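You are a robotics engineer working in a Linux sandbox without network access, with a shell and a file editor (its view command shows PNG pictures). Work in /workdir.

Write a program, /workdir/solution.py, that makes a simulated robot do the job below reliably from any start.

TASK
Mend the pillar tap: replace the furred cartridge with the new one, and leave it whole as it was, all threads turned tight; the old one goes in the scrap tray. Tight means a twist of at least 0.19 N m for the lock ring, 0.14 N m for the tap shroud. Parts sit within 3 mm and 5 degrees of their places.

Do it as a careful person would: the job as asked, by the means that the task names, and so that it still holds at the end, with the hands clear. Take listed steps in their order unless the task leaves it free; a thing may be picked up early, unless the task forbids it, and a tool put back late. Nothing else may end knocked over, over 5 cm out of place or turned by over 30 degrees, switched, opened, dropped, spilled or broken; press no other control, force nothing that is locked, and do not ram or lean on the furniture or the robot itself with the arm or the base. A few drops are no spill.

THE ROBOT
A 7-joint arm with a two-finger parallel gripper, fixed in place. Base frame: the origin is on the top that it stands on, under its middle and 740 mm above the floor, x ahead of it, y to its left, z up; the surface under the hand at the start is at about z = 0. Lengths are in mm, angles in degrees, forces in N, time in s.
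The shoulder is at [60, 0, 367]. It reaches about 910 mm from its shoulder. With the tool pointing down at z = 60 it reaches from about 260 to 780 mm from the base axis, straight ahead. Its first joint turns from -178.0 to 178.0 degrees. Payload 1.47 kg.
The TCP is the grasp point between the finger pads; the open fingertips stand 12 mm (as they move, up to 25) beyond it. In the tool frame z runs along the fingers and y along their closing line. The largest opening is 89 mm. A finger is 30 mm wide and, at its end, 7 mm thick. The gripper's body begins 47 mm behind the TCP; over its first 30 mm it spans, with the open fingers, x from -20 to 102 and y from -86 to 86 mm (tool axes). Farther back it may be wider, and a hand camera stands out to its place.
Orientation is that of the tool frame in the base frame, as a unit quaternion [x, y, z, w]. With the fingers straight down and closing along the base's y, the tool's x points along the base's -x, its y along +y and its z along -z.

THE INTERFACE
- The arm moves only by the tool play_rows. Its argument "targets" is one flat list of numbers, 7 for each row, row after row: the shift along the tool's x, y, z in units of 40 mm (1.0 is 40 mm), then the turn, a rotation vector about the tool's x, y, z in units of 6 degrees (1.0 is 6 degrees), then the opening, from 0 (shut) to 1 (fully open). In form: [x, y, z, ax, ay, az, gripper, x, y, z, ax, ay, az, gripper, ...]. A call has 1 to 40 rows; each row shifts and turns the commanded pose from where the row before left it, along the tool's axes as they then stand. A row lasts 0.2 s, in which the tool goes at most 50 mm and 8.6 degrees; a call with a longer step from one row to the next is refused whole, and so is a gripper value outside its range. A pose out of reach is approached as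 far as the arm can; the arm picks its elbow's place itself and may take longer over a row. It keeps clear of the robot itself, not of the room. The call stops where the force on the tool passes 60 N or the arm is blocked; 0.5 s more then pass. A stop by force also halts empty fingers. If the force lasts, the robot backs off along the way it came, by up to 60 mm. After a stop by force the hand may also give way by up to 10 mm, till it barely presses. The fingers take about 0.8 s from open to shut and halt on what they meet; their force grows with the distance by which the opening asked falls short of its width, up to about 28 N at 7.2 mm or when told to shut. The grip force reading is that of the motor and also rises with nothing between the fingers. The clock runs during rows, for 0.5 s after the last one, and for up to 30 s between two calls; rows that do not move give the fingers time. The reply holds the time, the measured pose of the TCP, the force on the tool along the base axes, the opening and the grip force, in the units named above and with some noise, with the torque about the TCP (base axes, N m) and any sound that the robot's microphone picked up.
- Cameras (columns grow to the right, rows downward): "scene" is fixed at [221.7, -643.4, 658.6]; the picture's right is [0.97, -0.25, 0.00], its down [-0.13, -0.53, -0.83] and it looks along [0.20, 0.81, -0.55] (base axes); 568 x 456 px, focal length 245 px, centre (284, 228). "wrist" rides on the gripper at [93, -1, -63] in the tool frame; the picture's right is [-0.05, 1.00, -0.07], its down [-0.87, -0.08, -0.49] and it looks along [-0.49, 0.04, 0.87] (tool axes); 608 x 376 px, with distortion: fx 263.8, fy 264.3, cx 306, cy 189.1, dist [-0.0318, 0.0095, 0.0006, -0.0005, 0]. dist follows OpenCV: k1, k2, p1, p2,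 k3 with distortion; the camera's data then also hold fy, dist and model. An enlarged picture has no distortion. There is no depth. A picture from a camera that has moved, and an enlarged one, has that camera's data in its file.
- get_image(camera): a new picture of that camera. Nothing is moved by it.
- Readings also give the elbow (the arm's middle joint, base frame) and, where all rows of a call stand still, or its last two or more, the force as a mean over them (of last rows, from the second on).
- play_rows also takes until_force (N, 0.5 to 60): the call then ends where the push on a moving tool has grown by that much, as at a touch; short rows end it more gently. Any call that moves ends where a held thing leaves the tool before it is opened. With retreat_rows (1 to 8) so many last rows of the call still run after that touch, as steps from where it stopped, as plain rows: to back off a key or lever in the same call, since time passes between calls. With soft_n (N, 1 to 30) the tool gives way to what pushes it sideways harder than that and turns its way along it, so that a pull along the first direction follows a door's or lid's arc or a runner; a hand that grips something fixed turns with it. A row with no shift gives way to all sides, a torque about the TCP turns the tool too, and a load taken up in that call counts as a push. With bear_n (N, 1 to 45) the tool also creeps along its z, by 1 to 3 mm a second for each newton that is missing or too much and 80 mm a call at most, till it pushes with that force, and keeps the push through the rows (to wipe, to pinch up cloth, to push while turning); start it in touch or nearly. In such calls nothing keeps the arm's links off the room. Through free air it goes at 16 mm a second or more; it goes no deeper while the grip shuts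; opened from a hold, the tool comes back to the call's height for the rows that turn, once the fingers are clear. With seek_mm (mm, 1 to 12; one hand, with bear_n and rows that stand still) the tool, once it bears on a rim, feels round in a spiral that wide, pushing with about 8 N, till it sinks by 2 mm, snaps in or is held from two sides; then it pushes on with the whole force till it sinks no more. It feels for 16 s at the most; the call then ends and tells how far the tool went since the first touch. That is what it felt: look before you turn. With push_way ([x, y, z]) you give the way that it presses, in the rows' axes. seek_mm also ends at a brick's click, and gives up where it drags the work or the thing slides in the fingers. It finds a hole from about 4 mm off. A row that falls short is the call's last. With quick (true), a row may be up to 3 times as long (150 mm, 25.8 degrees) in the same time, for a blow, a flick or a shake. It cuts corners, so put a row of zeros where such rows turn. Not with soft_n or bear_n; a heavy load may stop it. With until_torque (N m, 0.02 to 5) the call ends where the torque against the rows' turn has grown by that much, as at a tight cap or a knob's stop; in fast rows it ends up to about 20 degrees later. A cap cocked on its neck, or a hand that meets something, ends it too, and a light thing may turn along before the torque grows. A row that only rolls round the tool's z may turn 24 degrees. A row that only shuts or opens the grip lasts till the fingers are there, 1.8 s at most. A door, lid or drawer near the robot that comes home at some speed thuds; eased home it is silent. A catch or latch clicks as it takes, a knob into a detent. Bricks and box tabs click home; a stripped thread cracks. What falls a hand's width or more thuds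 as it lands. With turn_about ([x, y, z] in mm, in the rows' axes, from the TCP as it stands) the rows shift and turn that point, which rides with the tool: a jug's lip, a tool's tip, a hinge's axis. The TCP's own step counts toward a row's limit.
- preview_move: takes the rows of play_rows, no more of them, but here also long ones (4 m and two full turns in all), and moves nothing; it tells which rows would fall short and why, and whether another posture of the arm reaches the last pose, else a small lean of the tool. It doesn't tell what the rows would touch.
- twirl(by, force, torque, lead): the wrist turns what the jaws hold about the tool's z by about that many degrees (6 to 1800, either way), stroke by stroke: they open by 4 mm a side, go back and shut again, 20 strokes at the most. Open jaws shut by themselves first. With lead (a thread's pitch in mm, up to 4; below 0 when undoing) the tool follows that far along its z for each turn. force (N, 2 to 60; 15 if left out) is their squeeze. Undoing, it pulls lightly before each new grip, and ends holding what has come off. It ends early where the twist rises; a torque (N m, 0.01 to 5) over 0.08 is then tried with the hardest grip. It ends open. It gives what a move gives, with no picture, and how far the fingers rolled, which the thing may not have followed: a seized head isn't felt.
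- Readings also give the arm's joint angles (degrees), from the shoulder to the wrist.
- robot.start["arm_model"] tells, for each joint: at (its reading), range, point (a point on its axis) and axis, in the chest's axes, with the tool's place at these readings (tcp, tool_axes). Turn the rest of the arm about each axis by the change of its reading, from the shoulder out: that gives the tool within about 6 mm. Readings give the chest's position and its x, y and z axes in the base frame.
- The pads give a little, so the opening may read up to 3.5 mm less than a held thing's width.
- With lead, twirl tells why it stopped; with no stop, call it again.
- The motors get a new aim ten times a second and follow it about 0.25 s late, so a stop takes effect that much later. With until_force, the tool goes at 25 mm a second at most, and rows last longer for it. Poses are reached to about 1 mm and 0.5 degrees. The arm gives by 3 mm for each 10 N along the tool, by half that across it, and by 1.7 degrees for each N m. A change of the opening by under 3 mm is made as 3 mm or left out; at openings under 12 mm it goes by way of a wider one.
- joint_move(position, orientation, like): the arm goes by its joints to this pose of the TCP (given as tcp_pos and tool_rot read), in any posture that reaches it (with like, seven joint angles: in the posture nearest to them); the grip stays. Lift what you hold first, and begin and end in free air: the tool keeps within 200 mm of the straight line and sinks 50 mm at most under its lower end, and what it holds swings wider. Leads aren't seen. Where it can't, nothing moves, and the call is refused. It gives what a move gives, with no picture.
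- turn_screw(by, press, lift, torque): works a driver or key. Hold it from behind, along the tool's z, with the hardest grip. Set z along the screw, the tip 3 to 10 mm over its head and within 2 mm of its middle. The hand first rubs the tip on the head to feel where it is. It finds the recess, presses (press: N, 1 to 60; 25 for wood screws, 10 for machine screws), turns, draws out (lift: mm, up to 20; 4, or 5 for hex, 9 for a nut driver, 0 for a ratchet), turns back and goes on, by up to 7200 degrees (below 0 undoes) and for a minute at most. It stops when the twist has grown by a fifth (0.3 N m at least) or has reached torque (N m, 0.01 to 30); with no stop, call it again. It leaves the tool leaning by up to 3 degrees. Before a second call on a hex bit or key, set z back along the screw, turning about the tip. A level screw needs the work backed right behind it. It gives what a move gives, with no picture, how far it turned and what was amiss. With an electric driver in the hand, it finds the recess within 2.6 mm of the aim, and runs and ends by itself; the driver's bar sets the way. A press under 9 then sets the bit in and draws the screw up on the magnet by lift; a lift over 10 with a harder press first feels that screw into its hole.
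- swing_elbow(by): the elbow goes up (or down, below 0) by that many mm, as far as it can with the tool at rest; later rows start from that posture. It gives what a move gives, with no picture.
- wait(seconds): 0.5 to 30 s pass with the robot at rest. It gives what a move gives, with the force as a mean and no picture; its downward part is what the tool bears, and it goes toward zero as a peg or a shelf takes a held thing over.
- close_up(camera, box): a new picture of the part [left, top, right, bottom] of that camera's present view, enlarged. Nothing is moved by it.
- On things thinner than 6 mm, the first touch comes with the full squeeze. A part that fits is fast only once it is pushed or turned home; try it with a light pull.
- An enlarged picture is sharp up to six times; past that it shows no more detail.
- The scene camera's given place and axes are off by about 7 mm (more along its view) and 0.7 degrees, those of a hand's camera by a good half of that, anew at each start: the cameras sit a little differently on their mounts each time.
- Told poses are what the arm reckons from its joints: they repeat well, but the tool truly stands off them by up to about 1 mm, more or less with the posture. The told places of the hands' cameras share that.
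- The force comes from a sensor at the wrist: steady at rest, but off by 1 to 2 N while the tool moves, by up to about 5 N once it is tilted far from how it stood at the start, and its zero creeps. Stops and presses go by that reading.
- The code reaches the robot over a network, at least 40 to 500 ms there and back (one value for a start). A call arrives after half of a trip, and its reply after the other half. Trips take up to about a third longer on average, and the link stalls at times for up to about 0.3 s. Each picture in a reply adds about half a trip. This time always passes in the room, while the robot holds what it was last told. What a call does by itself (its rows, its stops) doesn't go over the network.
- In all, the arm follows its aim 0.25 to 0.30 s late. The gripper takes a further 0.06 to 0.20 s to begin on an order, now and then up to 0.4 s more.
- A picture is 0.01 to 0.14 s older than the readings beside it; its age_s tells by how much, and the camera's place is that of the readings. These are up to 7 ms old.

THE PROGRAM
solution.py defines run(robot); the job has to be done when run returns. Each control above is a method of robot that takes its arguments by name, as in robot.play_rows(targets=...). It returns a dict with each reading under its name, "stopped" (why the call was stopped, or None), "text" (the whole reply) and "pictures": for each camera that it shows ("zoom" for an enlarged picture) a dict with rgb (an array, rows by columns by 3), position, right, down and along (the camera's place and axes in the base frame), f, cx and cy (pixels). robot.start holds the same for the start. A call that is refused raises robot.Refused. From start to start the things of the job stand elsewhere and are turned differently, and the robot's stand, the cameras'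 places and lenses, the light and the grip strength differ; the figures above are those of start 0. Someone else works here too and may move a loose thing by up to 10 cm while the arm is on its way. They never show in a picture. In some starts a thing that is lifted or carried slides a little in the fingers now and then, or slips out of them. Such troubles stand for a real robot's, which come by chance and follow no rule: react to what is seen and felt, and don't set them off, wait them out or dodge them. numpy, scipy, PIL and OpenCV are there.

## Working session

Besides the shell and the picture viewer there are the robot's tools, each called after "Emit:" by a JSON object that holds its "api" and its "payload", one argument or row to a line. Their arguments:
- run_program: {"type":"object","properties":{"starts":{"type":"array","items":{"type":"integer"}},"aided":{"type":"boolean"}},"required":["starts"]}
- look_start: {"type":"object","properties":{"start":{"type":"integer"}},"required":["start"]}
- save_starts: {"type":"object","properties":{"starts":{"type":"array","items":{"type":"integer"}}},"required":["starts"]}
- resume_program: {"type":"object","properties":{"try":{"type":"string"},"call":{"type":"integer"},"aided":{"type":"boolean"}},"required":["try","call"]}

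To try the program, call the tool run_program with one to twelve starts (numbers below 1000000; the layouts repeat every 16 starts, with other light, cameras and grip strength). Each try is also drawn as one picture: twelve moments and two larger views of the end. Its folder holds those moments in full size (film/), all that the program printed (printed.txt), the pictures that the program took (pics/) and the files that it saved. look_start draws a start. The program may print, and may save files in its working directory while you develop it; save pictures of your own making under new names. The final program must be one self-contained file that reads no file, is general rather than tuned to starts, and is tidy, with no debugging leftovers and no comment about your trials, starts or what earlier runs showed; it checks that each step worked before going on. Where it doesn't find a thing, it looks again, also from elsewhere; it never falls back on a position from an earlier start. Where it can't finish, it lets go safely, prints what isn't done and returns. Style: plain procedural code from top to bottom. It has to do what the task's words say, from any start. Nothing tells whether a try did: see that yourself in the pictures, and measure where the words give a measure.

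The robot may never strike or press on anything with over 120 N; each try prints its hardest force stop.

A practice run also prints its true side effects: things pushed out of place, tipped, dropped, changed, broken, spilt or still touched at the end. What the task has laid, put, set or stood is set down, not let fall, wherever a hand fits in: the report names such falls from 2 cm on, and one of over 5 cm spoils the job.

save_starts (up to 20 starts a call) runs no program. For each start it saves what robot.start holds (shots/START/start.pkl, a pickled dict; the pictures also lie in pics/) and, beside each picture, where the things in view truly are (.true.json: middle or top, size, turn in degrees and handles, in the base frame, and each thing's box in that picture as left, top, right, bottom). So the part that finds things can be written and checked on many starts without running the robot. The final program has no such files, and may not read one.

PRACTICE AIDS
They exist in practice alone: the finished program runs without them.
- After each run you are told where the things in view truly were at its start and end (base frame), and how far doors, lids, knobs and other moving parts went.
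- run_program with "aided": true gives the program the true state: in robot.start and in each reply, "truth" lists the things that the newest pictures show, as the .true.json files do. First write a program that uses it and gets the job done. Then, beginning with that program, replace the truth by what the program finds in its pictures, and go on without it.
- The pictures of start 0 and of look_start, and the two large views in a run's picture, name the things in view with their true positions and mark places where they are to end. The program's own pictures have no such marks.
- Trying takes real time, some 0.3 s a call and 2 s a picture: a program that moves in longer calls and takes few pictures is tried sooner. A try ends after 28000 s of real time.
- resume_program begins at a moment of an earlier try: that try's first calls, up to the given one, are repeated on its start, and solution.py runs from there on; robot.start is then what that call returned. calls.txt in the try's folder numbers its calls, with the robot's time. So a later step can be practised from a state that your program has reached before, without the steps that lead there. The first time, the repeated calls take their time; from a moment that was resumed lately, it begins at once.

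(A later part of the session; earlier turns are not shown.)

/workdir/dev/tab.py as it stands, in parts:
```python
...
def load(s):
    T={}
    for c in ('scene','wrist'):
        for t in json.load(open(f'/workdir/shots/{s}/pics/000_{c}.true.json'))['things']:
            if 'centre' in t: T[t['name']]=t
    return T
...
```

```bash
cd /workdir && sed -n 520,960p solution.py
```

```text
    rise(job, job.top[2] + 45)

    close = [view for view, _ in sightings]
    ways = np.array([heading(angle) for angle in range(0, 360, 6)])
    job.scale = max(np.arange(0.88, 1.13, 0.004), key=lambda scale: sum(
        edge_strength(view, job.top - UP + ways * 22.42 * scale, ways, 0.5).mean() for view in close))
    job.foot = job.top - UP * TAP_HEIGHT * job.scale
    job.lever = lever_direction(job, close, job.top)
    job.spout = bar_direction(close, job.foot, job.scale * np.array([45, 96]), job.scale * np.array([105, 95]), 15.4 * job.scale, flat=True)
    job.survey = [mount(view, job.camera_error) for view in wide]


# ---------------------------------------------------------------- the table and what stands on it

def table_grid(job, middle, reach, step):
    offsets = np.arange(-reach, reach + step / 2, step)
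    return at_height(middle, job.foot[2]) + np.stack(np.meshgrid(offsets, offsets, 0.0, indexing="ij"), -1)[:, :, 0]


def votes(views, masks, points):
    """In how many of the views each point shows inside that view's mask."""
    total = np.zeros(points.shape[:-1])
    for view, mask in zip(views, masks):
        pixels = project(view, points)
        total += sample(mask.astype(np.float32), pixels) * within(view, pixels)
    return total


def is_red(tint, grey, wood):
    tint, wood = tint - grey, wood - grey
    return tint[..., 0] > max(0.36, wood[0] + 0.16) - 0.55 * np.minimum(tint[..., 1], 0)


def sort_colours(job, view):
    """Mark a wide picture's wood, brass and red, and what is bright enough to be judged."""
    pixels = project(view, [job.foot + heading(job.lever + angle) * radius
                            for angle in range(-100, 101, 5) for radius in range(90, 220, 10)])
    pixels = pixels[within(view, pixels)]
    wood = np.median(sample(view.tint, pixels), 0)
    view.lit = view.light.max(-1) > np.median(sample(view.light[..., 1], pixels)) - 0.65
    grey = np.median(view.tint[view.lit & (view.tint @ wood < 0.6 * wood @ wood)], 0)
    view.colours, view.red = (grey, wood), is_red(view.tint, grey, wood)
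    tint, wood = view.tint - grey, wood - grey
    depth, hue = tint @ wood / (wood @ wood), tint @ unit(wood[::-1] * [-1, 1])
    patches, _ = ndimage.label(view.lit & (np.abs(hue) < 0.05 + 0.035 * depth) & (depth > 0.5) & (depth < 2.0))
    view.wood = (np.bincount(patches.ravel()) > 2500)[patches] & (patches > 0)
    view.brass = (tint[..., 1] < 1.25 * wood[1] - 0.22) & (tint[..., 0] < 0.1 - 0.55 * tint[..., 1])


def tap_points(job):
    """Points on the outside of the stripped tap's base, pillar and spout; the room under the spout counts as solid."""
    points = np.moveaxis(np.mgrid[-132:133:2.0, -132:133:2.0, 1:132:2.0], 0, -1)
    radius, z = np.linalg.norm(points[..., :2], axis=-1), points[..., 2]
    front, side = np.abs(points @ heading(job.lever)), np.abs(points @ heading(job.lever + 90))
    along, across = points @ heading(job.spout), np.abs(points @ heading(job.spout + 90))
    base = (front < 42) & (side < 62) & (z < 44) | (front < 48) & (side < 80) & (z < 10)
    pillar = (radius < 24) & (z < 112) | (radius < 20) & (z < 121) | (radius < 16)
    solid = base | pillar | (along > 0) & (along < 128) & (across < 16.5) & (z < 102)
    return job.foot + points[solid & ~ndimage.binary_erosion(solid) & ((z > 98) | (z % 6 == 1))] * job.scale


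def find_tray(job, views):
    """Places on the floor of the red tray, the middle first, and points on its wall. There are none if it does not show."""
    grid = table_grid(job, job.foot, 460, 4.0)
    red, wood = (votes(views, [getattr(view, mask) for view in views], grid + UP * 18) for mask in ("red", "wood"))
    patches, _ = ndimage.label(ndimage.binary_fill_holes((red > 1.5) & (red > wood)))
    inside = ndimage.distance_transform_edt(patches > 0) * 4.0
    if inside.max() < 26:
        return np.zeros((2, 0, 3))
    tray = patches == patches.flat[inside.argmax()]
    floor = grid[tray & (inside > 24)] + UP * 4
    wall = np.concatenate([grid[tray & (inside < 5)] + UP * z for z in (8, 16, 24)])
    return floor[np.argsort(np.linalg.norm(floor - grid[tray].mean(0), axis=1))], wall


def from_tray(job, points):
    """How far points are from the inner part of the tray's floor."""
    return cKDTree(job.tray[:, :2]).query(points[..., :2])[0]


def brass_places(job, views):
    """Places where something slim and of brass may stand, the likeliest first."""
    grid, masks = table_grid(job, job.foot, 440, 4.0), [view.brass for view in views]
    score = sum(votes(views, masks, grid + UP * z) for z in (6, 16, 26, 36, 46)) / 5
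    score = ndimage.gaussian_filter(score, 0.8) - 2 * ndimage.uniform_filter(score, 19)
    peaks = (score == ndimage.maximum_filter(score, 11)) & (score > 0.5)
    return grid[peaks][np.argsort(-score[peaks])]


def map_table(job, views):
    """Work out from wide pictures where the table is bare, where the tray is and what stands tall."""
    for view in views:
        sort_colours(job, view)
    job.grid = table_grid(job, job.foot, 480, 10.0)
    cells = job.grid[:, :, None] + UP * np.arange(0, 290, 10.0)[:, None]
    wood = votes(views, [view.wood for view in views], cells)
    other = votes(views, [view.lit & ~view.wood for view in views], cells)
    job.bare = ndimage.distance_transform_edt(wood[:, :, 0] > 1.5) * 10.0
    hull = cv2.convexHull(np.argwhere(job.bare.T > 0).astype(np.int32))
    off_front = (cv2.fillConvexPoly(np.zeros(job.bare.shape), hull, 1) == 0) & ((job.grid - job.foot) @ heading(job.lever) > 0)
    covered = (job.bare < 15) & ~ndimage.binary_dilation(off_front, iterations=4) & (np.linalg.norm(job.grid - job.foot, axis=-1) > 95)
    lumps, _ = ndimage.label((wood < 0.5) & (other > 1.5) & covered[..., None])
    standing = np.isin(lumps, lumps[:, :, :3]) & (np.bincount(lumps.ravel()) > 60)[lumps] & (lumps > 0)
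    standing &= ndimage.binary_dilation(standing[:, :, 8:].any(-1))[..., None]
    clutter = cells[standing & ~ndimage.binary_erosion(standing)]
    job.brass = brass_places(job, views)
    job.tray, job.tray_wall = find_tray(job, views)
    job.clutter = clutter[from_tray(job, clutter) > 45]


def survey_again(job):
    """Map the table anew, from the stations of the first survey. Tall things may have shifted, but none are new. Gives the pictures."""
    rise(job, job.top[2] + 200)
    if job.held is None:
        untwist_arm(job)
        job.opening = FULL_OPENING
    known, views = cKDTree(job.clutter[:, :2]), list(go_round(job, job.survey_middle))
    map_table(job, views)
    if not len(job.tray):
        map_table(job, views + list(go_round(job, job.top + UP * 30, BETWEEN_STATIONS)))
    job.clutter = job.clutter[known.query(job.clutter[:, :2])[0] < 100]
    return views


def resting(job, points):
    """The places under points on which a thing would rest: the table, the tray's floor or the tap's base."""
    offsets = (points - job.foot) / job.scale
    on_base = (np.abs(offsets @ heading(job.lever)) < 41) & (np.abs(offsets @ heading(job.lever + 90)) < 61)
    level = job.foot[2] + 43 * job.scale * on_base + 4 * (from_tray(job, points) < 22)
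    return np.concatenate([points[..., :2], np.expand_dims(level, -1)], -1)


def changed_places(job):
    """The places where something has turned up since the first survey, the plainest first."""
    views = survey_again(job)
    grid, score = resting(job, table_grid(job, job.foot, 480, 3.0)), 0
    for view in views:
        first = min(job.survey, key=lambda old: np.linalg.norm(old.position - view.position))
        now, then = project(view, grid + UP * 12), project(first, grid + UP * 12)
        seen = within(view, now, 14) & within(first, then, 14)
        change = sample(view.shade, now) - sample(first.shade, then)
        change = np.linalg.norm(change - np.median(change[seen], 0), axis=-1)
        score = score + seen * (change > 0.2) * sample(np.float32(view.brass | ~(view.wood | view.red)), now)
    score = ndimage.uniform_filter(score, 5)
    peaks = (score == ndimage.maximum_filter(score, 17)) & (score > 1.2)
    open_table = cKDTree(np.concatenate([job.grid[job.bare > 0], job.tray, [job.foot]])[:, :2])
    places = []
    for place in grid[peaks][np.argsort(-score[peaks])]:
        if open_table.query(place[:2])[0] < 60 and all(np.linalg.norm((place - other)[:2]) > 30 for other in places + [job.foot]):
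            places.append(place)
    return places


# ---------------------------------------------------------------- room for the hand

def hand_boxes(job, opening):
    """Boxes (low corner, high corner) in tool axes that hold the fingers, links, body, wrist and camera."""
    half, eye = opening / 2, job.camera.place
    boxes = [(-15, 15, half + 8, 8, 26), (-15, 15, half + 14, -14, 8), (-16, 16, half + 32, -30, -14),
             (-16, 16, half + 52, -47, -30), (-22, 26, max(72, half + 45), -80, -47), (-60, 40, 55, -135, -75),
             (-52, 52, 52, -310, -130)]
    boxes = [((back, -side, low), (front, side, high)) for back, front, side, low, high in boxes]
    return np.array(boxes + [((20, eye[1] - 22, -135), (eye[0] + 22, eye[1] + 22, eye[2] + 12))])


def on_tap(job, points):
    return np.linalg.norm((points - job.foot)[..., :2], axis=-1) < 30


def others(job, part):
    return [other for other in job.parts.values() if other is not part]


def points_on(job, part):
    """Points on a part as it rests."""
    points = outline(part, part.place, part.axis, part.place + (1, 1, 999))[0]
    lever = part.place + heading(part.lever) * np.arange(20, 66, 4)[:, None] + UP * part.height
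    return np.concatenate([points, lever]) if part is job.head else points


def surroundings(job, skip):
    """Points on all that stands on the table, but for one part."""
    clutter = job.clutter[np.linalg.norm(job.clutter - skip.place - UP * 25, axis=1) > 30]
    return np.concatenate([job.tap, job.tray_wall, clutter] + [points_on(job, part) for part in others(job, skip)])


def obstacles(job, near, skip):
    """A part's surroundings near a place, without the pillar if that place is on it."""
    points = surroundings(job, skip)
    return points[(np.linalg.norm((points - near)[:, :2], axis=1) < 330) & ~(on_tap(job, points) & on_tap(job, near))]


def under_spout(job, points):
    offsets = (points - job.foot) / job.scale
    along, across = offsets @ heading(job.spout), offsets @ heading(job.spout + 90)
    return (along > 25) & (along < 132) & (np.abs(across) < 18) & (offsets[:, 2] < 78)


def in_sight(job, part, point, position, axes):
    """Whether the camera of a hand in a pose has a point on a part in its view, with nothing in between."""
    way, points = unit(position + axes @ job.camera.place - point), obstacles(job, point, part)
    offsets = points[~under_spout(job, points)] - point
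    blocked = (offsets @ way > 20) & (np.linalg.norm(np.cross(offsets, way), axis=1) < 12)
    return way @ axes @ job.camera.axes[:, 2] < -0.87 and not blocked.any()


def room(job, points, point, axes, opening):
    """The least distance between the hand in a pose and some points; below zero if one of them lies inside it."""
    local, least = (points - point) @ axes, 99.0
    for low, high in hand_boxes(job, opening):
        beyond = np.maximum(low - local, local - high)
        least = (np.linalg.norm(np.maximum(beyond, 0), axis=1) + np.minimum(beyond.max(1), 0)).min(initial=least)
    return least


def reachable(job, point, axes):
    """Whether the hand can come down to a pose from the cruising height."""
    wrist = wrist_of(point, axes)
    return (max(stretch(job, point, axes), stretch(job, at_height(point, job.cruise), axes)) < ARM_LENGTH
            and np.linalg.norm((wrist - job.shoulder)[:2]) > 225 and bearing(job, wrist) < LEFTMOST_BEARING)


def grip_point(part, place, axes):
    """Where the TCP is when the hand holds a part that rests at a place, with the fingers' corners above that place."""
    axis, tip = axes @ part.stance, tip_length(part.width)
    point = foot_of(part, place, axis) + axis * part.pinch - axes @ [part.aside, 0, tip - 5]
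    lowest = place[2] + 1.5 + np.abs(axes[2]) @ [15, part.opening / 2 + 7, tip]
    return point + max(0, lowest - point[2]) * unit(axes @ (axes[2] * [1, 0, 1]))


def best_pose(job, part, place, lean, yaws=None, bank=0):
    """The hand's axes that leave it most room when it holds a part at a place, banked about the part's axis: (room, axes)."""
    points, best = obstacles(job, place, part), (-99.0, None)
    handiest = WORKING_ROLL if job.held is None else present_roll(job)
    for yaw in [yaw_for(job, place, roll) for roll in range(-150, 151, 10)] if yaws is None else yaws:
        axes = hand_axes(yaw, lean) @ turned(part.stance * bank)
        point, roll = grip_point(part, place, axes), wrist_turn(job, place, yaw_of(axes))
        free_wrist = 75 < abs(roll) < 125 and np.linalg.norm((place - job.shoulder)[:2]) > 420
        if (free_wrist if lean in (FORWARD, BACKWARD) else abs(roll) < 156) and reachable(job, point, axes):
            gap = min(30.0, room(job, points, point, axes, part.opening)) - abs(roll - handiest) / 200
            best = max(best, (gap, axes), key=lambda option: option[0])
    return best


def setting_lean(part):
    """The hand's lean for setting a held part down. One that was taken leaning FORWARD is given a quarter turn."""
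    return BACKWARD if part.lean == FORWARD else part.lean


def setting_yaws(job, part, spot):
    """The yaws at which a held part may be set on a spot, or None for any. A fallen one is left fit for its quarter turn."""
    way = hand_axes(0, setting_lean(part)) @ part.stance
    if way[2] > 0.5:
        return None
    yaws = [yaw_for(job, spot, roll) for roll in (90, 100, 110, -90, -100, -110)]
    return [yaw - compass(-way) * (way[2] > -0.5) for yaw in yaws if best_pose(job, part, spot, FORWARD, [yaw])[0] > 20]


def free_spot(job, part):
    """A bare spot near the tap on which to set a part, and the hand's axes for it. A fallen part gets more room."""
    nearest, elbow_room = (450, 150) if part.axis[2] < 0.5 else (310, 90)
    distance = np.linalg.norm((job.grid - job.shoulder)[..., :2], axis=-1)
    taken = np.vstack([surroundings(job, part)] + [place for place, _ in part.attempts])
    gaps = cKDTree(taken[:, :2]).query(job.grid[..., :2])[0]
    cost = np.linalg.norm(job.grid - in_reach(job, job.foot + heading(job.lever) * 80, nearest, 520), axis=-1)
    for weight, lack in ((5, elbow_room - gaps), (3, elbow_room / 2 - job.bare), (2, job.shoulder[0] - job.grid[..., 0])):
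        cost += weight * np.maximum(0, lack)
    free = (job.bare > 45) & (distance > nearest) & (distance < 640) & (gaps > (78 if part is job.head else 55))
    for spot in job.grid[free][np.argsort(cost[free])][::3]:
        gap, axes = best_pose(job, part, spot, setting_lean(part), setting_yaws(job, part, spot))
        if gap > 25 and bearing(job, spot) < LEFTMOST_BEARING - 4:
            return spot, axes
    raise RuntimeError(f"there is no free spot for the {part.name}")


def tray_spot(job, part):
    """A spot near the tray's middle on which to set a held part, and the hand's axes for it. None if there is none."""
    for spot in job.tray[np.linalg.norm(job.tray - job.tray[:1], axis=1) < 13 + abs(part.lean)][::3]:
        gap, axes = best_pose(job, part, spot, setting_lean(part))
        if gap > 6 and from_tray(job, spot + np.outer([-0.5, 0.5], axes @ part.stance) * part.height).max() < 8:
            return spot, axes
    return None


def lookout_for(job, point):
    """A place over a point, or nearer to the tap, where the hand can turn round clear of walls and other tall things."""
    tall = cKDTree(job.clutter[job.clutter[:, 2] > job.cruise - 45, :2])
    spots = np.linspace(in_reach(job, at_height(point, job.cruise), 290, 650), at_height(job.foot, job.cruise), 30)
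    return max(spots, key=lambda spot: (bearing(job, spot) < LEFTMOST_BEARING - 4, min(tall.query(spot[:2])[0], 130)))


def low_passage(job, part, point, axes):
    """The least height under the cruising height at which a held part can be taken to a pose over a point, or None."""
    points, poses = surroundings(job, part), list(zip(*poses_to(job, point, axes)))
    for height in np.arange(job.position[2] + 15, job.cruise, 25):
        if all(room(job, points, at_height(place, height - 50), frame, 70) > 22 for place, frame in poses):
            return height
    return None


def travel(job, point, axes):
    """Go to a pose over a point, high enough to pass over all that stands on the way."""
    passed = cKDTree(path_between(job, job.position, point, 30)[:, :2]).query(job.clutter[:, :2])[0] < 60
    height = max(job.cruise, job.clutter[passed, 2].max(initial=0.0) + 75)
    rise(job, height, 25)
    lift_elbow(job)
    if job.held is None and (np.abs(job.reply["joint angles"])[[2, 4]] > (45, 110)).any():
        untwist_arm(job)
    move(job, at_height(point, height), axes, 25)
    lift_elbow(job)


# ---------------------------------------------------------------- seeing the parts

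def use_hold(part, hold, lean=0, way=UP):
    """Choose where the fingers take a part and how they lean. Its top points the given way when the hand's yaw is zero."""
    (part.width, part.pinch, part.aside), part.lean, part.stance = hold, lean, way @ hand_axes(0, lean)
    part.grip, part.opening = part.pinch + tip_length(part.width) - 5, part.width + (13 if way[2] else 8)


def new_part(job, name, shape):
    part = SimpleNamespace(**{key: np.multiply(value, job.scale) for key, value in SHAPES[shape].items()})
    part.name, part.tight, part.seat = name, SHAPES[shape]["tight"], job.foot + UP * part.seat
    part.place, part.axis, part.lever, part.lever_in_hand, part.attempts = part.seat, UP, job.lever, 0.0, []
    part.radius, part.height = part.body[:, 0].max(), part.body[-1, 2]
    use_hold(part, part.holds[0])
    return part


def foot_of(part, place, axis):
    """The foot of a part that stands, lies or is upturned with its middle over a place."""
    return place + UP * (part.height / 2 if abs(axis[2]) > 0.5 else part.radius) - axis * part.height / 2


def outline(part, place, axis, eye):
    """Points on the edges that a round part shows to an eye, and the directions across these edges as it sees them."""
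    foot = foot_of(part, place, axis)
    side = unit(np.cross(axis, eye - foot))
    points, along = [], []
    for radius, z in part.rims:
        angles = np.linspace(0, 2 * np.pi, int(8 + radius), endpoint=False)[:, None]
        out = np.cross(side, axis) * np.cos(angles) + side * np.sin(angles)
        points.append(foot + axis * z + out * radius)
        along.append(np.cross(axis, out))
    for radius, low, high in part.body:
        for out in (side, -side):
            points.append(foot + axis * np.arange(low + 2, high - 1, 4)[:, None] + out * radius)
            along.append(np.tile(axis, (len(points[-1]), 1)))
    points, along = np.concatenate(points), np.concatenate(along)
    sight = unit(eye - points)
    path = (points - foot)[:, None] + sight[:, None] * np.geomspace(1, 60, 14)[:, None]
    height, distance = path @ axis, np.linalg.norm(np.cross(path, axis), axis=-1)
    hidden = np.any([(distance < radius - 0.2) & (height > low) & (height < high) for radius, low, high in part.body], (0, 2))
    return points[~hidden], unit(np.cross(along, sight))[~hidden]


def likeness(views, part, places, axis, gap):
    """How well a part's outline meets the pictures' edges, for each of some places."""
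    total, middle = 0, places.mean(0)
    for view in views:
        points, across = outline(part, middle, axis, view.position)
        total = total + edge_strength(view, points + (places - middle)[:, None], across, gap).mean(1)
    return total / len(views)


def best_fit(views, part, places, axes, gap):
    """The best of some places and axes for a part: (likeness, place, axis)."""
    places = places.reshape(-1, 3)
    scores = np.array([likeness(views, part, places, axis, gap) for axis in axes])
    axis, place = np.unravel_index(scores.argmax(), scores.shape)
    return scores.max(), places[place], axes[axis]


def fit_loose(job, views, part, near):
    """How a part rests near a place, be it upright, upturned or on its side: (likeness, place, axis)."""
    sideways, fits = [heading(angle) for angle in range(0, 360, 9)], []
    for axes in [[UP], sideways[:20], sideways[20:]] + [[-UP]] * len(part.upturned):
        place = near
        for reach, step, gap, turn in ((36, 2.0, 1.4, 3), (2, 0.5, 0.8, 1), (0.6, 0.15, 0.5, 0)):
            _, place, axis = fit = best_fit(views, part, resting(job, table_grid(job, place, reach, step)), axes, gap)
            axes = [turned(UP * turn * k) @ axis for k in range(-2, 3)][:len(axes)]
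        fits.append(fit)
    return max(fits, key=lambda fit: fit[0])


def fit_on_tap(views, part):
    """How high a part sits on the tap: (likeness, place, axis)."""
    _, place, _ = best_fit(views, part, part.seat + np.mgrid[-6:7:1.5, -6:7:1.5, -1:37:1.0].T, [UP], 1.0)
    return best_fit(views, part, place + np.mgrid[-1:1.1:0.25, -1:1.1:0.25, -1.5:1.6:0.25].T, [UP], 0.5)


def sight_part(job, part, near):
    """Look at a place from three sides for a part. Gives its likeness, place, axis and lever there."""
    middle = part.seat + UP * part.height if on_tap(job, near) else resting(job, near) + UP * 18
    poses, views = [], []
    for roll in near_side(job) * np.arange(150, -151, -30):
        spot = lookout_for(job, near) - heading(yaw_for(job, near, roll)) * 25
        poses.append((spot, hand_axes(yaw_for(job, spot, roll))))
    poses = [pose for pose in poses if in_sight(job, part, middle, *pose)] or poses
    for share in (0.1, 0.5, 0.9):
        travel(job, *poses[int(share * len(poses))])
        play(job, rest(1))
        views.append(look_closely(job, middle, 65))
    score, place, axis = fit_on_tap(views, part) if on_tap(job, near) else fit_loose(job, views, part, near)
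    top = foot_of(part, place, axis) + axis * part.rims[-1, 1]
    dotted = any(np.linalg.norm(dot - top) < 8 for view in views for dot, _ in blue_dots(view, top[2]))
    if axis[2] > 0.5 and dotted != (part is job.head):
        score *= 0.75
    if not on_tap(job, near) and min(np.linalg.norm(other.place - place) for other in others(job, part)) < 15:
        score = 0.0
    return score, place, axis, lever_direction(job, views, top, axis) if part is job.head else 0.0


def still_there(job, part):
    """Whether a part still shows where it was found, as far as the camera can tell from here."""
    if not in_sight(job, part, part.place + UP * part.radius, job.position, job.axes):
        return True
    view = look_closely(job, part.place + UP * part.radius, 50)
    score, place, _ = best_fit([view], part, part.place + np.mgrid[-8:8.1:0.5, -8:8.1:0.5, 0:1].T, [part.axis], 0.6)
    return score > LEAST_LIKENESS and np.linalg.norm(place - part.place) < 3


def tray_shows(job, spot):
    """Whether the tray's red shows on most sides of a spot."""
    view = look_closely(job, spot, 65)
    pixels = project(view, [spot + UP * 8 + np.outer(np.arange(20, 66, 3), heading(angle)) for angle in range(0, 360, 10)])
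    red = is_red(sample(view.tint, pixels), *np.median([old.colours for old in job.survey], 0))
    return (red.sum(1) > 1).mean() > 0.67


# ---------------------------------------------------------------- gripping

def grasp(job, part):
    play(job, rest(3))
    job.tare = job.force
    set_jaws(job, 0)
    require(abs(job.width - part.width) < 2.5, f"the {part.name} is not in the fingers")
    job.held, part.attempts = part, []


def let_go(job, part):
```

```bash
cd /workdir && sed -n 960,1430p solution.py
```

```text
def let_go(job, part):
    job.held = None
    set_jaws(job, part.opening)


def grip_options(job, part):
    """The ways to take a part as it rests, best first: the arguments of use_hold, the hand's yaws (None for any) and its bank."""
    if abs(part.axis[2]) < 0.5:
        slants = [(lean, lean / 4) for lean in LEANS] + [(0, 9), (0, -9)]
        ways = [(part.lying[0], FORWARD, 180, 0)]
        ways += [((*part.lying[0, :2], aside), lean, turn, bank) for bank in (0, 14, -14) for lean, aside in slants for turn in (180, 0)]
        ways += [(hold, lean, turn, 0) for lean in LEANS[:3] for hold in part.lying[1:] for turn in (180, 0)]
        ways += [((part.height, part.height / 2, aside), lean, turn, 0) for lean, aside in slants for turn in (90, -90)]
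        return [(hold, lean, heading(turn), [compass(part.axis) - turn], bank) for hold, lean, turn, bank in ways]
    if part.axis[2] < 0:
        ways = [(FORWARD, 180)] + [(lean, end) for lean in LEANS for end in (180, 0)]
        return [(part.upturned[0], lean, -UP, part.lever + end + np.arange(-30, 31, 10) if part is job.head else None, 0)
                for lean, end in ways]
    choices = [None]
    if part is job.head:
        choices = [[part.lever + end + turn] for turn in (0, -12, 12, -24, 24, -36, 36) for end in (180, 0)]
    elif part.tight and on_tap(job, part.place):
        choices = [[yaw_for(job, job.foot, -WORKING_ROLL)]]
    return [(hold, lean, UP, yaws, 0) for lean in LEANS for hold in np.roll(part.holds, -(abs(lean) > 10), 0) for yaws in choices]


def ready(job, part, axes):
    """Whether a part that is taken by its chosen hold, with the hand in these axes, can go straight to where it belongs."""
    if part is job.old:
        return tray_spot(job, part) is not None
    if part is job.head and abs(wrist_turn(job, job.foot, job.lever - part.lever + yaw_of(axes))) > 152:
        return False
    return part.stance[2] < -0.999 and part.pinch == part.holds[0, 1]


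def choose_hold(job, part):
    """Choose how to take a part, if possible with room to spare and so that it is ready for its place. Gives the hand's axes.

    A way that has failed at this place counts as one with less room. Gives None if the part should be dragged out first."""
    failed = [number for place, number in part.attempts if np.linalg.norm(place - part.place) < 5]
    options = []
    for number, (hold, lean, way, yaws, bank) in enumerate(grip_options(job, part)):
        use_hold(part, hold, lean, way)
        gap, axes = best_pose(job, part, part.place, lean, yaws, bank)
        if gap > -10:
            options.append((min(gap, 8) + (gap > 8 and ready(job, part, axes)) - 5 * failed.count(number), number, axes, hold, lean, way))
            if options[-1][0] > 8:
                break
    hemmed_in = not options or failed[-1:] != [None] and (failed or all(option[0] < 0 for option in options))
    would_topple = abs(part.axis[2]) * part.height > 2 * part.radius
    if hemmed_in and not would_topple and not on_tap(job, part.place):
        part.attempts.append((part.place, None))
        return None
    require(options, f"the hand cannot get at the {part.name}")
    _, number, axes, *hold = max(options, key=lambda option: option[0])
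    use_hold(part, *hold)
    part.attempts.append((part.place, None if on_tap(job, part.place) else number))
    return axes


# ---------------------------------------------------------------- taking parts up

def ease(job, step):
    """Take a step along the tap's axis, giving way to the sideways force. The force along the axis after it."""
    shift(job, UP * step + at_height(np.clip(0.2 * (job.force - job.tare), -1, 1), 0), still=2)
    return job.force[2] - job.tare[2]


def pull_out(job, part):
    top = job.position[2] + part.draw
    for _ in range(40):
        require(ease(job, 2.5) > -55, f"the {part.name} sits too fast")
        if job.position[2] > top:
            return
    raise Mishap(f"the {part.name} does not come out")


def roll_hand(job, angle, step, lead=0.0, **options):
    """Roll the hand about its own axis, clockwise from above for positive angles, following a thread's lead."""
    count = int(np.ceil(abs(angle) / step))
    return play(job, [np.array([0, 0, lead / 360, 0, 0, 1]) * angle / count] * count, **options)


def regrip(job, part, roll, height):
    """Let go of a part on the tap, roll the wrist back and take hold again."""
    let_go(job, part)
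    lift_elbow(job)
    arrive(job, at_height(job.foot, height), hand_axes(yaw_for(job, job.foot, roll)))
    grasp(job, part)


def unscrew(job, part):
    """Undo a held part by half turns, until it follows a light pull."""
    height = job.position[2]
    for _ in range(14):
        roll_hand(job, -10, 2, PITCH)
        roll_hand(job, -170, 14, PITCH)
        height += PITCH / 2
        if all(ease(job, 2.0) > -2.5 for _ in range(3)):
            return
        regrip(job, part, -WORKING_ROLL, height)
    raise Mishap(f"the {part.name} does not come off its thread")


def lift_clear(job, part):
    """Lift a part off the table, and draw it out sideways if some of it is under the spout."""
    rise(job, job.position[2] + 30, 15)
    spout = cKDTree(job.tap[job.tap[:, 2] > job.foot[2] + 80, :2])
    away = unit(job.position[:2] - spout.data[spout.query(job.position[:2])[1]])
    points = points_on(job, part)[:, :2]
    under = [step for step in range(0, 60, 4) if spout.query(points + away * step)[0].min() < 4]
    if under:
        shift(job, at_height(away, 0) * (under[-1] + 4), until_force=GUARD)


def pick_up(job, part, axes):
    point = grip_point(part, part.place, axes)
    job.opening = part.opening
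    travel(job, point, axes)
    if not on_tap(job, part.place):
        arrive(job, point + UP * 40, axes, until_force=GUARD)
        require(still_there(job, part), f"the {part.name} is no longer where it was")
    arrive(job, point, axes, until_force=GUARD)
    grasp(job, part)
    part.lever_in_hand = part.lever - yaw_of(job.axes)
    if not on_tap(job, part.place):
        lift_clear(job, part)
        return
    if part.tight and part.place[2] < part.seat[2] + 7:
        unscrew(job, part)
    pull_out(job, part)


# ---------------------------------------------------------------- setting parts down

def set_down(job, part, spot, axes):
    """Lower a part that hangs over a spot until it touches, and let go. If it touches early on two spots, it merely hangs low."""
    point = grip_point(part, spot, axes)
    part.attempts.append((spot, None))
    arrive(job, point + UP * 36, axes, until_force=GUARD)
    require(touch_down(job, 48) < point[2] + 9 or len(part.attempts) > 1, f"something is under the {part.name}", Obstructed)
    let_go(job, part)
    part.place, part.axis, part.lever, part.attempts = spot, axes @ part.stance, yaw_of(job.axes) + part.lever_in_hand, []
    rise(job, job.cruise, 25)


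def park(job, part):
    spot, axes = free_spot(job, part)
    point = grip_point(part, spot, axes)
    height = low_passage(job, part, point, axes)
    if height is None:
        travel(job, point, axes)
    else:
        rise(job, height, 25)
        move(job, at_height(point, height), axes, 25)
    set_down(job, part, spot, axes)


def over_tray(job, part):
    """Bring a held part over the tray. Gives the spot under it and the hand's axes."""
    pose = tray_spot(job, part)
    require(pose is not None, "the tray is out of reach")
    spot, axes = pose
    travel(job, grip_point(part, spot, axes), axes)
    arrive(job, grip_point(part, spot, axes) + UP * 55, axes, until_force=GUARD)
    return pose


def scrap(job, part):
    spot, axes = over_tray(job, part)
    if not tray_shows(job, spot):
        survey_again(job)
        spot, axes = over_tray(job, part)
    set_down(job, part, spot, axes)
    if not tray_shows(job, spot):
        survey_again(job)
        require(from_tray(job, spot) < 10, f"the {part.name} is not in the tray")


# ---------------------------------------------------------------- fitting parts to the tap

def proud(job, part):
    """How far a held part stands above its seat, if it has not slid in the fingers."""
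    return job.position[2] - part.grip - part.seat[2]


def slid(job, part):
    """How far a held part has slid toward the fingertips, going by a picture."""
    slides = np.arange(-3, 18, 0.25)
    places = job.position + job.axes[:, 2] * (part.grip + slides[:, None])
    return slides[likeness([look_closely(job, places[0] + UP * part.height / 3, 45)], part, places, UP, 0.7).argmax()]


def lower_on(job, part, yaw, allowance):
    """Lower a held part onto the tap, feeling for the way where it catches. Gives how far above its seat it rests."""
    point = part.seat + UP * (part.grip + 60)
    travel(job, point, hand_axes(yaw))
    arrive(job, point, hand_axes(yaw), until_force=GUARD)
    play(job, rest(3))
    job.tare, job.heard, part.place = job.force, "", part.seat
    for _ in range(4):
        touch_down(job, proud(job, part) + 6, 4.0)
        height = proud(job, part) - slid(job, part)
        if min(height, proud(job, part)) < allowance:
            return min(height, allowance)
        play(job, rest(10), bear_n=6, seek_mm=3)
        shift(job, UP * 2)
    raise Mishap(f"the {part.name} does not go down into its place")


def check_seated(job, part, allowance):
    """Let go of a part on the tap and see that it stands no more than an allowance above its seat."""
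    let_go(job, part)
    score, place, _, part.lever = sight_part(job, part, job.foot)
    offset = place - part.seat
    seated = score > LEAST_LIKENESS and offset[2] < allowance and np.linalg.norm(offset[:2]) < 2.5
    require(seated, f"the {part.name} is not in its seat")


def push_in(job, part):
    lower_on(job, part, yaw_for(job, job.foot, present_roll(job)), 27.5 * job.scale)
    require(any(ease(job, -2.5) > 40 for _ in range(30)) and proud(job, part) < 1, f"the {part.name} does not go into its socket")
    while ease(job, 2.0) > 6:
        pass
    check_seated(job, part, 2.0)


def tighten(job, part):
    """Turn on in small steps. True once the thread stands firm, or the pads keep slipping at more than its twist."""
    twists = []
    while present_roll(job) > -150 and (len(twists) < 6 or max(twists[-6:]) > 0.06):
        roll_hand(job, 1, 1)
        twists.append(job.twist)
        if job.twist > FIRM_TWIST or len(twists) >= 65 and np.median(twists[-15:]) > part.tight + 0.01:
            return True
    return False


def screw_on(job, part):
    high = lower_on(job, part, yaw_for(job, job.foot, WORKING_ROLL), 7.5)
    for stroke in range(20):
        regrip(job, part, WORKING_ROLL, part.seat[2] + part.grip + max(0, high - stroke * PITCH / 2))
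        if roll_hand(job, 180, 10, bear_n=4, until_torque=0.12) and tighten(job, part):
            check_seated(job, part, 2.0)
            return
    raise Mishap(f"the {part.name} does not come tight")


def snap_on(job, part):
    """Put the head on with its lever as it was, and press it home with the shut fingertips."""
    lower_on(job, part, job.lever - part.lever_in_hand, 4.0)
    check_seated(job, part, 3.5)
    require(abs(wrap(part.lever - job.lever)) < 2.5, "the lever does not point as it did")
    set_jaws(job, 0)
    travel(job, job.top, job.axes)
    arrive(job, job.top + UP * (tip_length(0) + 10), job.axes, until_force=GUARD)
    play(job, rest(3))
    job.tare = job.force
    touch_down(job, 16)
    while "snap" not in job.heard and ease(job, -1.5) < 48:
        pass
    rise(job, job.top[2] + tip_length(0) + 22)
    require("snap" in job.heard or touch_down(job, 28) < job.top[2] + tip_length(0) + 0.7, "the head does not snap on")
    rise(job, job.cruise)
    check_seated(job, part, 2.0)
    require(abs(wrap(part.lever - job.lever)) < 4.0, "the lever turned as the head was pressed on")


# ---------------------------------------------------------------- finding a part again

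def fish_off(job, part):
    """Feel for a part that may have fallen askew on the tap. If the fingers get hold of it, set it on the table."""
    point = part.seat + UP * (part.grip + 15)
    for roll in (WORKING_ROLL * near_side(job), 0):
        job.opening = part.width + 36
        travel(job, point, hand_axes(yaw_for(job, point, roll)))
        if not shift(job, point - job.position, until_force=GUARD):
            job.tare = job.force
            set_jaws(job, 0)
            if job.width > part.width - 2.5:
                job.held = part
                pull_out(job, part)
                park(job, part)
                return
            set_jaws(job, part.width + 36)


def pressing_pose(job, part, top, way):
    """A pose (point, axes) with room in which the shut fingertips rest on a part's top, or on a flat top a little further its way."""
    points, poses = obstacles(job, top, part), []
    points = points[~under_spout(job, points)]
    for ahead, lean, roll in product({0, 7 * abs(part.axis[2]), 14 * abs(part.axis[2])}, LEANS, range(-150, 151, 15)):
        axes = hand_axes(yaw_for(job, top, roll), lean)
        point = top + way * ahead - axes @ [15 * np.sign(lean), 0, tip_length(0)]
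        if reachable(job, point, axes):
            gap = min(room(job, points, point + UP * 8, axes, 0), 6)
            poses.append((gap - ahead / 4 - abs(lean) / 10 + abs(axes[:, 1] @ way), point, axes))
    require(poses, f"the hand cannot get at the {part.name}")
    return max(poses, key=lambda pose: pose[0])[1:]


def drag_out(job, part):
    """Press lightly on a part that is hemmed in, and slide or roll it toward the open in short strokes."""
    lying = abs(part.axis[2]) < 0.5
    ways = np.array([heading(compass(part.axis) + turn) for turn in range(-90, 270, 180 if lying else 15)])
    way = ways[cKDTree(obstacles(job, part.place, part)[:, :2]).query((part.place + ways * 20)[:, :2])[0].argmax()]
    thickest = part.body[part.body[:, 0].argmax(), 1:].mean() - part.height / 2
    top = part.place + (part.axis * thickest + UP * 2 * part.radius if lying else UP * part.height)
    point, axes = pressing_pose(job, part, top, way)
    entry = point - axes[:, 2] * 90
    job.opening = part.opening = 0
    travel(job, entry, axes)
    arrive(job, entry, axes, until_force=GUARD)
    try:
        for stroke in range(3):
            arrive(job, point + way * 6 * stroke + UP * 7, axes, until_force=GUARD)
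            if shift(job, -UP * 12, 1.5, until_force=3):
                shift(job, way * 12, 2, bear_n=4)
            shift(job, UP * 10)
    finally:
        move(job, entry, axes, 15)


def trust(part, sighting):
    """A sighting's likeness, less for each time that the part could not be taken from that place."""
    return sighting[0] - 0.05 * sum(np.linalg.norm(sighting[1] - place) < 15 for place, _ in part.attempts)


def locate(job, part):
    """Find a part: where it was last, else on the tap or wherever the table has changed."""
    sightings = [sight_part(job, part, part.place)]
    if trust(part, sightings[0]) < FAIR_LIKENESS and on_tap(job, part.place):
        fish_off(job, part)
        sightings = [sight_part(job, part, part.place)]
    if trust(part, sightings[0]) < SURE_LIKENESS:
        places = changed_places(job) + list(job.brass[:3] if part is job.new else [])
        places = [place for place in places if 190 < np.linalg.norm((place - job.shoulder)[:2]) < 850]
        places.sort(key=lambda place: any(np.linalg.norm(other.place - place) < 30 for other in others(job, part)))
        for place in places[:2] + [job.foot] + places[2:10]:
            sightings.append(sight_part(job, part, place))
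            if trust(part, sightings[-1]) >= SURE_LIKENESS:
                break
    sightings = [sighting for sighting in sightings if sighting[0] >= (FAIR_LIKENESS if on_tap(job, sighting[1]) else LEAST_LIKENESS)]
    require(sightings, f"the {part.name} is not to be seen")
    _, part.place, part.axis, part.lever = max(sightings, key=lambda sighting: trust(part, sighting))


def recover(job, part):
    """After a mishap, keep a part that still hangs in the fingers and let go of one that the tap holds."""
    held, job.held = job.held, None
    empty = play(job, rest(5)) or job.width < 3
    if held is not None:
        part.place = at_height(job.position, job.foot[2])
    if held is None or empty or on_tap(job, job.position) and proud(job, part) < 9:
        let_go(job, part)
    else:
        job.held, part.width = held, job.width


# ---------------------------------------------------------------- the job

def new_job(robot):
    start, picture = robot.start, robot.start["pictures"]["wrist"]
    job = SimpleNamespace(robot=robot, heard="", held=None, opening=FULL_OPENING, camera_error=np.zeros(6))
    take_in(job, start)
    job.shoulder = np.array(start["chest position"]) + np.array(start["arm_model"]["point"][1])
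    job.camera = SimpleNamespace(place=job.axes.T @ (picture["position"] - job.position), axes=job.axes.T @ camera_axes(picture),
                                 f=picture["f"], centre=np.array([picture["cx"], picture["cy"]]),
                                 size=np.array(picture["rgb"].shape[1::-1]))
    return job


def list_parts(job):
    job.parts = {name: new_part(job, name, name) for name in ("head", "shroud", "lock ring")}
    job.parts.update({name: new_part(job, name, "cartridge") for name in ("furred cartridge", "new cartridge")})
    job.head, _, job.ring, job.old, job.new = job.parts.values()
    job.new.place = at_height(job.brass[0], job.foot[2])


def study(job):
    """Find the tap, the tray and the new cartridge. A touch on the table tells the tap's size better than pictures do."""
    study_tap(job)
    job.cruise, job.tap = job.foot[2] + 245, tap_points(job)
    map_table(job, job.survey)
    if not len(job.tray) or not len(job.brass):
        rise(job, job.top[2] + 200)
        map_table(job, job.survey + list(go_round(job, job.top + UP * 30, BETWEEN_STATIONS)))
    require(len(job.tray), "the scrap tray was not found")
    require(len(job.brass), "the new cartridge was not found")
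    list_parts(job)
    spot, axes = free_spot(job, job.ring)
    travel(job, spot, axes)
    arrive(job, spot + UP * (tip_length(0) + 10), axes, until_force=GUARD)
    job.foot[2] = job.grid[..., 2] = touch_down(job, 22) - tip_length(0)
    job.scale = (job.top[2] - job.foot[2]) / TAP_HEIGHT
    list_parts(job)
    rise(job, job.cruise)


def carry(job, part, deliver):
    """Take up a part and deliver it. One that is held awkwardly is set down and taken anew, and so after a mishap."""
    mishaps, maybe_moved = 0, []
    for attempt in range(30):
        try:
            while maybe_moved:
                locate(job, maybe_moved.pop())
            if job.held is not None:
                park(job, part)
                if deliver is park:
                    return
            if attempt or not on_tap(job, part.place):
                locate(job, part)
            axes = choose_hold(job, part)
            if axes is None:
                drag_out(job, part)
                continue
            pick_up(job, part, axes)
            if deliver is park or ready(job, part, axes):
                deliver(job, part)
                return
        except Mishap as mishap:
            mishaps += 1
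            recover(job, part)
            if mishaps > 9:
                raise
            if isinstance(mishap, Obstructed):
                maybe_moved = [other for other in others(job, part) if not on_tap(job, other.place)]
            print("Trying again, as", mishap)
    raise RuntimeError(f"the {part.name} could not be taken the right way")


def withdraw(job):
    """Set down what is still in the fingers and take the hand clear."""
    try:
        if job.held is not None:
            recover(job, job.held)
        if job.held is not None:
            park(job, job.held)
    except (RuntimeError, job.robot.Refused):
        job.held = None
        shift(job, -UP * job.position[2], 5, until_force=3)
        set_jaws(job, job.width + 13)
    rise(job, 340)


def run(robot):
    job = new_job(robot)
    scrapping = ("put the furred cartridge in the scrap tray", "furred cartridge", scrap)
    steps = [("take off the head", "head", park),
             ("unscrew the shroud", "shroud", park),
             ("unscrew the lock ring", "lock ring", park),
             scrapping,
             ("push in the new cartridge", "new cartridge", push_in),
             ("screw the lock ring tight", "lock ring", screw_on),
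             ("screw the shroud tight", "shroud", screw_on),
             ("snap on the head", "head", snap_on)]
    try:
        study(job)
        while steps:
            _, name, deliver = steps[0]
            carry(job, job.parts[name], deliver)
            if deliver is snap_on and sight_part(job, job.old, job.old.place)[0] < FAIR_LIKENESS:
                steps.append(scrapping)
            steps.pop(0)
        print("The tap is mended.")
    except Exception as trouble:
        print(f"Stopped, as {trouble}. Not done: {'; '.join(step for step, _, _ in steps)}.")
    try:
        withdraw(job)
    except (RuntimeError, robot.Refused) as trouble:
        print(f"The hand could not be taken clear, as {trouble}.")
```

```bash
cd /workdir && cat > dev/t11.py <<'EOF'
import json,glob,os,sys,numpy as np
d=sys.argv[1]; a,b=int(sys.argv[2]),int(sys.argv[3])
fs=sorted(glob.glob(d+'/pics/*.json'),key=lambda f:int(os.path.basename(f).split('_')[0]))
for f in fs:
    n=int(os.path.basename(f).split('_')[0])
    if a<=n<=b and 'true' not in f:
        j=json.load(open(f))
        print(os.path.basename(f)[:-5],np.round(j['position']).astype(int),np.round(j['along'],2))
EOF
python3 dev/t11.py runs/052_start138 480 800; echo; python3 dev/t11.py runs/052_start138 1425 1480; cat dev/mont.py; ls runs/052_start138/film
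```

```text
481_zoom [587 149 125] [-0.5  -0.27 -0.82]
494_zoom [490 182 260] [-0.17  0.54 -0.83]
498_zoom [490 179 246] [-0.17  0.54 -0.82]
502_zoom [487 179 246] [-0.15  0.54 -0.83]
506_zoom [483 179 246] [-0.12  0.55 -0.83]
521_zoom [544 279 302] [ 0.56 -0.01 -0.83]
525_zoom [713 360 304] [-0.28 -0.48 -0.83]
529_zoom [586 182 304] [ 0.31  0.47 -0.83]
533_wrist [396  68 430] [ 0.16  0.54 -0.83]
536_wrist [632 130 430] [-0.45  0.33 -0.83]
544_zoom [625 168 304] [-0.27  0.49 -0.83]
548_zoom [636 358 302] [-0.26 -0.49 -0.83]
553_zoom [469 270 303] [ 0.56  0.02 -0.83]
560_wrist [263 275 429] [ 0.56  0.   -0.83]
563_wrist [418 465 430] [ 0.18 -0.53 -0.83]
566_wrist [647 375 430] [-0.45 -0.33 -0.83]
569_wrist [632 130 430] [-0.45  0.33 -0.83]
572_wrist [396  69 430] [ 0.17  0.53 -0.83]
575_zoom [570 224 304] [ 0.26  0.5  -0.83]
579_zoom [533 371 304] [ 0.51 -0.24 -0.83]
583_zoom [518 318 303] [ 0.56  0.04 -0.83]
590_zoom [522 313 303] [ 0.56  0.03 -0.83]
596_zoom [625 202 303] [-0.    0.56 -0.83]
600_zoom [573 218 303] [ 0.26  0.5  -0.83]
606_wrist [396  68 431] [ 0.16  0.53 -0.83]
609_wrist [633 130 430] [-0.46  0.33 -0.83]
612_wrist [648 376 430] [-0.45 -0.33 -0.83]
615_wrist [420 465 429] [ 0.18 -0.53 -0.83]
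618_wrist [263 275 429] [ 0.56  0.01 -0.83]
621_zoom [518 317 304] [ 0.56  0.04 -0.83]
625_zoom [622 208 303] [-0.01  0.56 -0.83]
631_zoom [570 225 303] [ 0.26  0.49 -0.83]
634_zoom [428 194 303] [ 0.22  0.52 -0.83]
637_zoom [537 203 303] [-0.34  0.45 -0.83]
640_zoom [573 247 303] [-0.52  0.22 -0.83]
643_zoom [472 154 303] [-0.04  0.56 -0.83]
646_zoom [562 323 302] [-0.45 -0.34 -0.83]
649_zoom [371 310 303] [ 0.53 -0.19 -0.83]
652_zoom [387 337 304] [ 0.53 -0.18 -0.83]
655_zoom [576 360 304] [-0.44 -0.35 -0.83]
658_zoom [495 187 304] [-0.06  0.56 -0.83]
661_zoom [474 188 303] [-0.07  0.56 -0.83]
664_zoom [524 365 302] [-0.42 -0.38 -0.83]
668_zoom [351 315 304] [ 0.53 -0.18 -0.83]
671_zoom [317 233 304] [ 0.55  0.09 -0.83]
674_zoom [520 191 304] [-0.5   0.24 -0.83]
677_zoom [374 147 303] [ 0.23  0.51 -0.83]
680_zoom [610 317 303] [-0.47 -0.31 -0.83]
683_zoom [568 359 304] [-0.23 -0.51 -0.83]
687_zoom [512 372 304] [ 0.06 -0.56 -0.83]
692_zoom [560 331 302] [ 0.48 -0.28 -0.83]
696_zoom [749 315 304] [-0.49 -0.27 -0.83]
700_zoom [638 162 303] [ 0.03  0.56 -0.83]
706_zoom [573 219 303] [ 0.27  0.49 -0.83]
711_zoom [536 366 303] [ 0.5  -0.25 -0.83]
716_zoom [522 312 303] [ 0.56  0.04 -0.83]
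722_wrist [264 276 429] [ 0.56  0.01 -0.83]
725_wrist [419 466 430] [ 0.17 -0.53 -0.83]
728_wrist [648 375 430] [-0.45 -0.33 -0.83]
731_wrist [632 130 430] [-0.45  0.33 -0.83]
734_wrist [396  67 429] [ 0.17  0.53 -0.83]
737_zoom [571 223 303] [ 0.26  0.49 -0.83]
741_zoom [534 368 303] [ 0.51 -0.23 -0.83]
745_zoom [520 317 303] [ 0.56  0.03 -0.83]
750_zoom [369 280 304] [ 0.55  0.1  -0.83]
755_zoom [539 208 303] [-0.34  0.45 -0.83]
758_zoom [432 197 304] [ 0.21  0.52 -0.83]
761_zoom [470 154 303] [-0.04  0.56 -0.83]
764_zoom [560 323 303] [-0.45 -0.34 -0.83]
768_zoom [373 310 304] [ 0.52 -0.2  -0.83]
772_zoom [387 337 303] [ 0.53 -0.18 -0.83]
776_zoom [575 361 304] [-0.43 -0.36 -0.83]
779_zoom [494 187 303] [-0.05  0.56 -0.83]
782_zoom [609 322 304] [-0.46 -0.31 -0.83]
785_zoom [511 375 303] [ 0.07 -0.55 -0.83]
788_zoom [457 359 304] [ 0.33 -0.45 -0.83]
792_zoom [317 233 303] [ 0.55  0.09 -0.83]
796_zoom [520 190 303] [-0.51  0.24 -0.83]
800_zoom [374 147 303] [ 0.23  0.51 -0.83]

1426_zoom [570 225 303] [ 0.26  0.5  -0.83]
1429_zoom [432 198 304] [ 0.22  0.52 -0.83]
1432_zoom [539 208 303] [-0.34  0.45 -0.83]
1435_zoom [586 307 303] [-0.56 -0.08 -0.83]
1438_zoom [472 156 303] [-0.04  0.56 -0.83]
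1441_zoom [562 321 303] [-0.45 -0.33 -0.83]
1446_zoom [371 310 303] [ 0.52 -0.2  -0.83]
1451_zoom [387 337 303] [ 0.53 -0.18 -0.83]
1455_zoom [577 360 303] [-0.44 -0.36 -0.82]
1458_zoom [495 188 302] [-0.06  0.56 -0.82]
1461_zoom [475 187 304] [-0.07  0.56 -0.83]
1464_zoom [523 366 303] [-0.41 -0.38 -0.83]
1467_zoom [351 315 303] [ 0.53 -0.18 -0.83]
1470_zoom [317 234 304] [ 0.55  0.09 -0.83]
1473_zoom [521 190 303] [-0.51  0.24 -0.83]
1476_zoom [374 147 304] [ 0.23  0.51 -0.83]
1479_zoom [609 321 304] [-0.46 -0.31 -0.83]
import sys
from PIL import Image, ImageDraw
def mont(files, cols, out='/tmp/m.png', scale=1.0, crop=None, label=True):
    ims=[Image.open(f).convert('RGB') if isinstance(f,str) else Image.fromarray(f) for f in files]
    if crop: ims=[i.crop(crop) for i in ims]
    if scale!=1: ims=[i.resize((int(i.width*scale),int(i.height*scale)),Image.LANCZOS) for i in ims]
    w=max(i.width for i in ims);h=max(i.height for i in ims)
    W=Image.new('RGB',(w*cols,h*((len(ims)+cols-1)//cols)))
    for k,i in enumerate(ims):
        W.paste(i,(w*(k%cols),h*(k//cols)))
        if label: ImageDraw.Draw(W).text((w*(k%cols)+2,h*(k//cols)+2),(label[k] if isinstance(label,list) else files[k].split('/')[-1] if isinstance(files[k],str) else str(k)),fill=(255,255,0))
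    W.save(out)
if __name__=='__main__':
    mont(sys.argv[3:],int(sys.argv[1]),scale=float(sys.argv[2]))
00_0s.png
01_49s.png
02_141s.png
03_224s.png
04_440s.png
05_683s.png
06_937s.png
07_1156s.png
08_1588s.png
09_1958s.png
10_2538s.png
11_2733s.png
```

```bash
cd /workdir && python3 dev/t11.py runs/052_start138 440 482; P=runs/052_start138/pics; python3 dev/mont.py 4 0.5 $P/481_zoom.png $P/494_zoom.png $P/498_zoom.png $P/502_zoom.png $P/506_zoom.png $P/521_zoom.png $P/525_zoom.png $P/529_zoom.png; sed -n 470,522p runs/052_start138/calls.txt | tr '\n' ';'; python3 dev/t11.py runs/052_start138 1479 1600
```

```text
460_zoom [372 310 304] [ 0.52 -0.2  -0.83]
465_zoom [562 322 303] [-0.45 -0.33 -0.83]
468_zoom [472 154 304] [-0.04  0.56 -0.83]
471_zoom [475  10 303] [ 0.14  0.54 -0.83]
474_zoom [616 140 304] [-0.53 -0.17 -0.83]
477_zoom [432 188 303] [ 0.43 -0.35 -0.83]
481_zoom [587 149 125] [-0.5  -0.27 -0.82]
470 992.5 s close_up;471 998.0 s play_rows;472 999.4 s swing_elbow;473 1000.5 s play_rows;474 1000.7 s close_up;475 1004.1 s play_rows;476 1006.5 s play_rows;477 1007.5 s play_rows;478 1007.8 s get_image;479 1010.7 s play_rows;480 1011.7 s play_rows;481 1012.0 s get_image;482 1014.1 s play_rows;483 1015.9 s play_rows;484 1017.9 s play_rows;485 1019.1 s swing_elbow;486 1021.7 s play_rows;487 1022.9 s swing_elbow;488 1024.0 s play_rows;489 1024.2 s close_up;490 1025.8 s swing_elbow;491 1029.8 s play_rows;492 1030.8 s play_rows;493 1031.1 s close_up;494 1032.2 s play_rows;495 1036.2 s play_rows;496 1037.5 s swing_elbow;497 1038.5 s play_rows;498 1038.8 s close_up;499 1042.2 s play_rows;500 1043.4 s play_rows;501 1045.4 s joint_move;502 1048.0 s play_rows;503 1049.0 s play_rows;504 1049.3 s get_image;505 1052.4 s play_rows;506 1053.4 s play_rows;507 1053.7 s get_image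;508 1056.6 s play_rows;509 1057.6 s play_rows;510 1057.9 s get_image;511 1060.9 s play_rows;512 1061.9 s play_rows;513 1062.2 s get_image;514 1064.9 s play_rows;515 1065.9 s play_rows;516 1066.2 s get_image;517 1069.8 s play_rows;518 1070.8 s play_rows;519 1071.1 s close_up;520 1079.0 s play_rows;521 1080.5 s swing_elbow;522 1081.5 s play_rows;1479_zoom [609 321 304] [-0.46 -0.31 -0.83]
1483_zoom [511 374 303] [ 0.07 -0.55 -0.83]
1488_zoom [456 359 303] [ 0.34 -0.45 -0.83]
1492_zoom [294 -85 303] [-0.03 -0.56 -0.83]
1496_zoom [ 360 -265  303] [-0.45  0.34 -0.83]
1501_zoom [ 174 -221  303] [ 0.53  0.17 -0.83]
1506_zoom [506 191 303] [-0.06  0.56 -0.83]
1511_zoom [588 363 304] [-0.44 -0.35 -0.83]
1516_zoom [399 343 303] [ 0.53 -0.19 -0.83]
1520_zoom [617  19 304] [ 0.49 -0.26 -0.83]
1523_zoom [712  69 304] [ 0.03 -0.56 -0.83]
1528_zoom [611 -85 303] [ 0.49  0.27 -0.83]
1531_zoom [638 162 304] [ 0.04  0.56 -0.83]
1534_zoom [750 314 304] [-0.49 -0.27 -0.83]
1538_zoom [561 330 304] [ 0.49 -0.27 -0.83]
```

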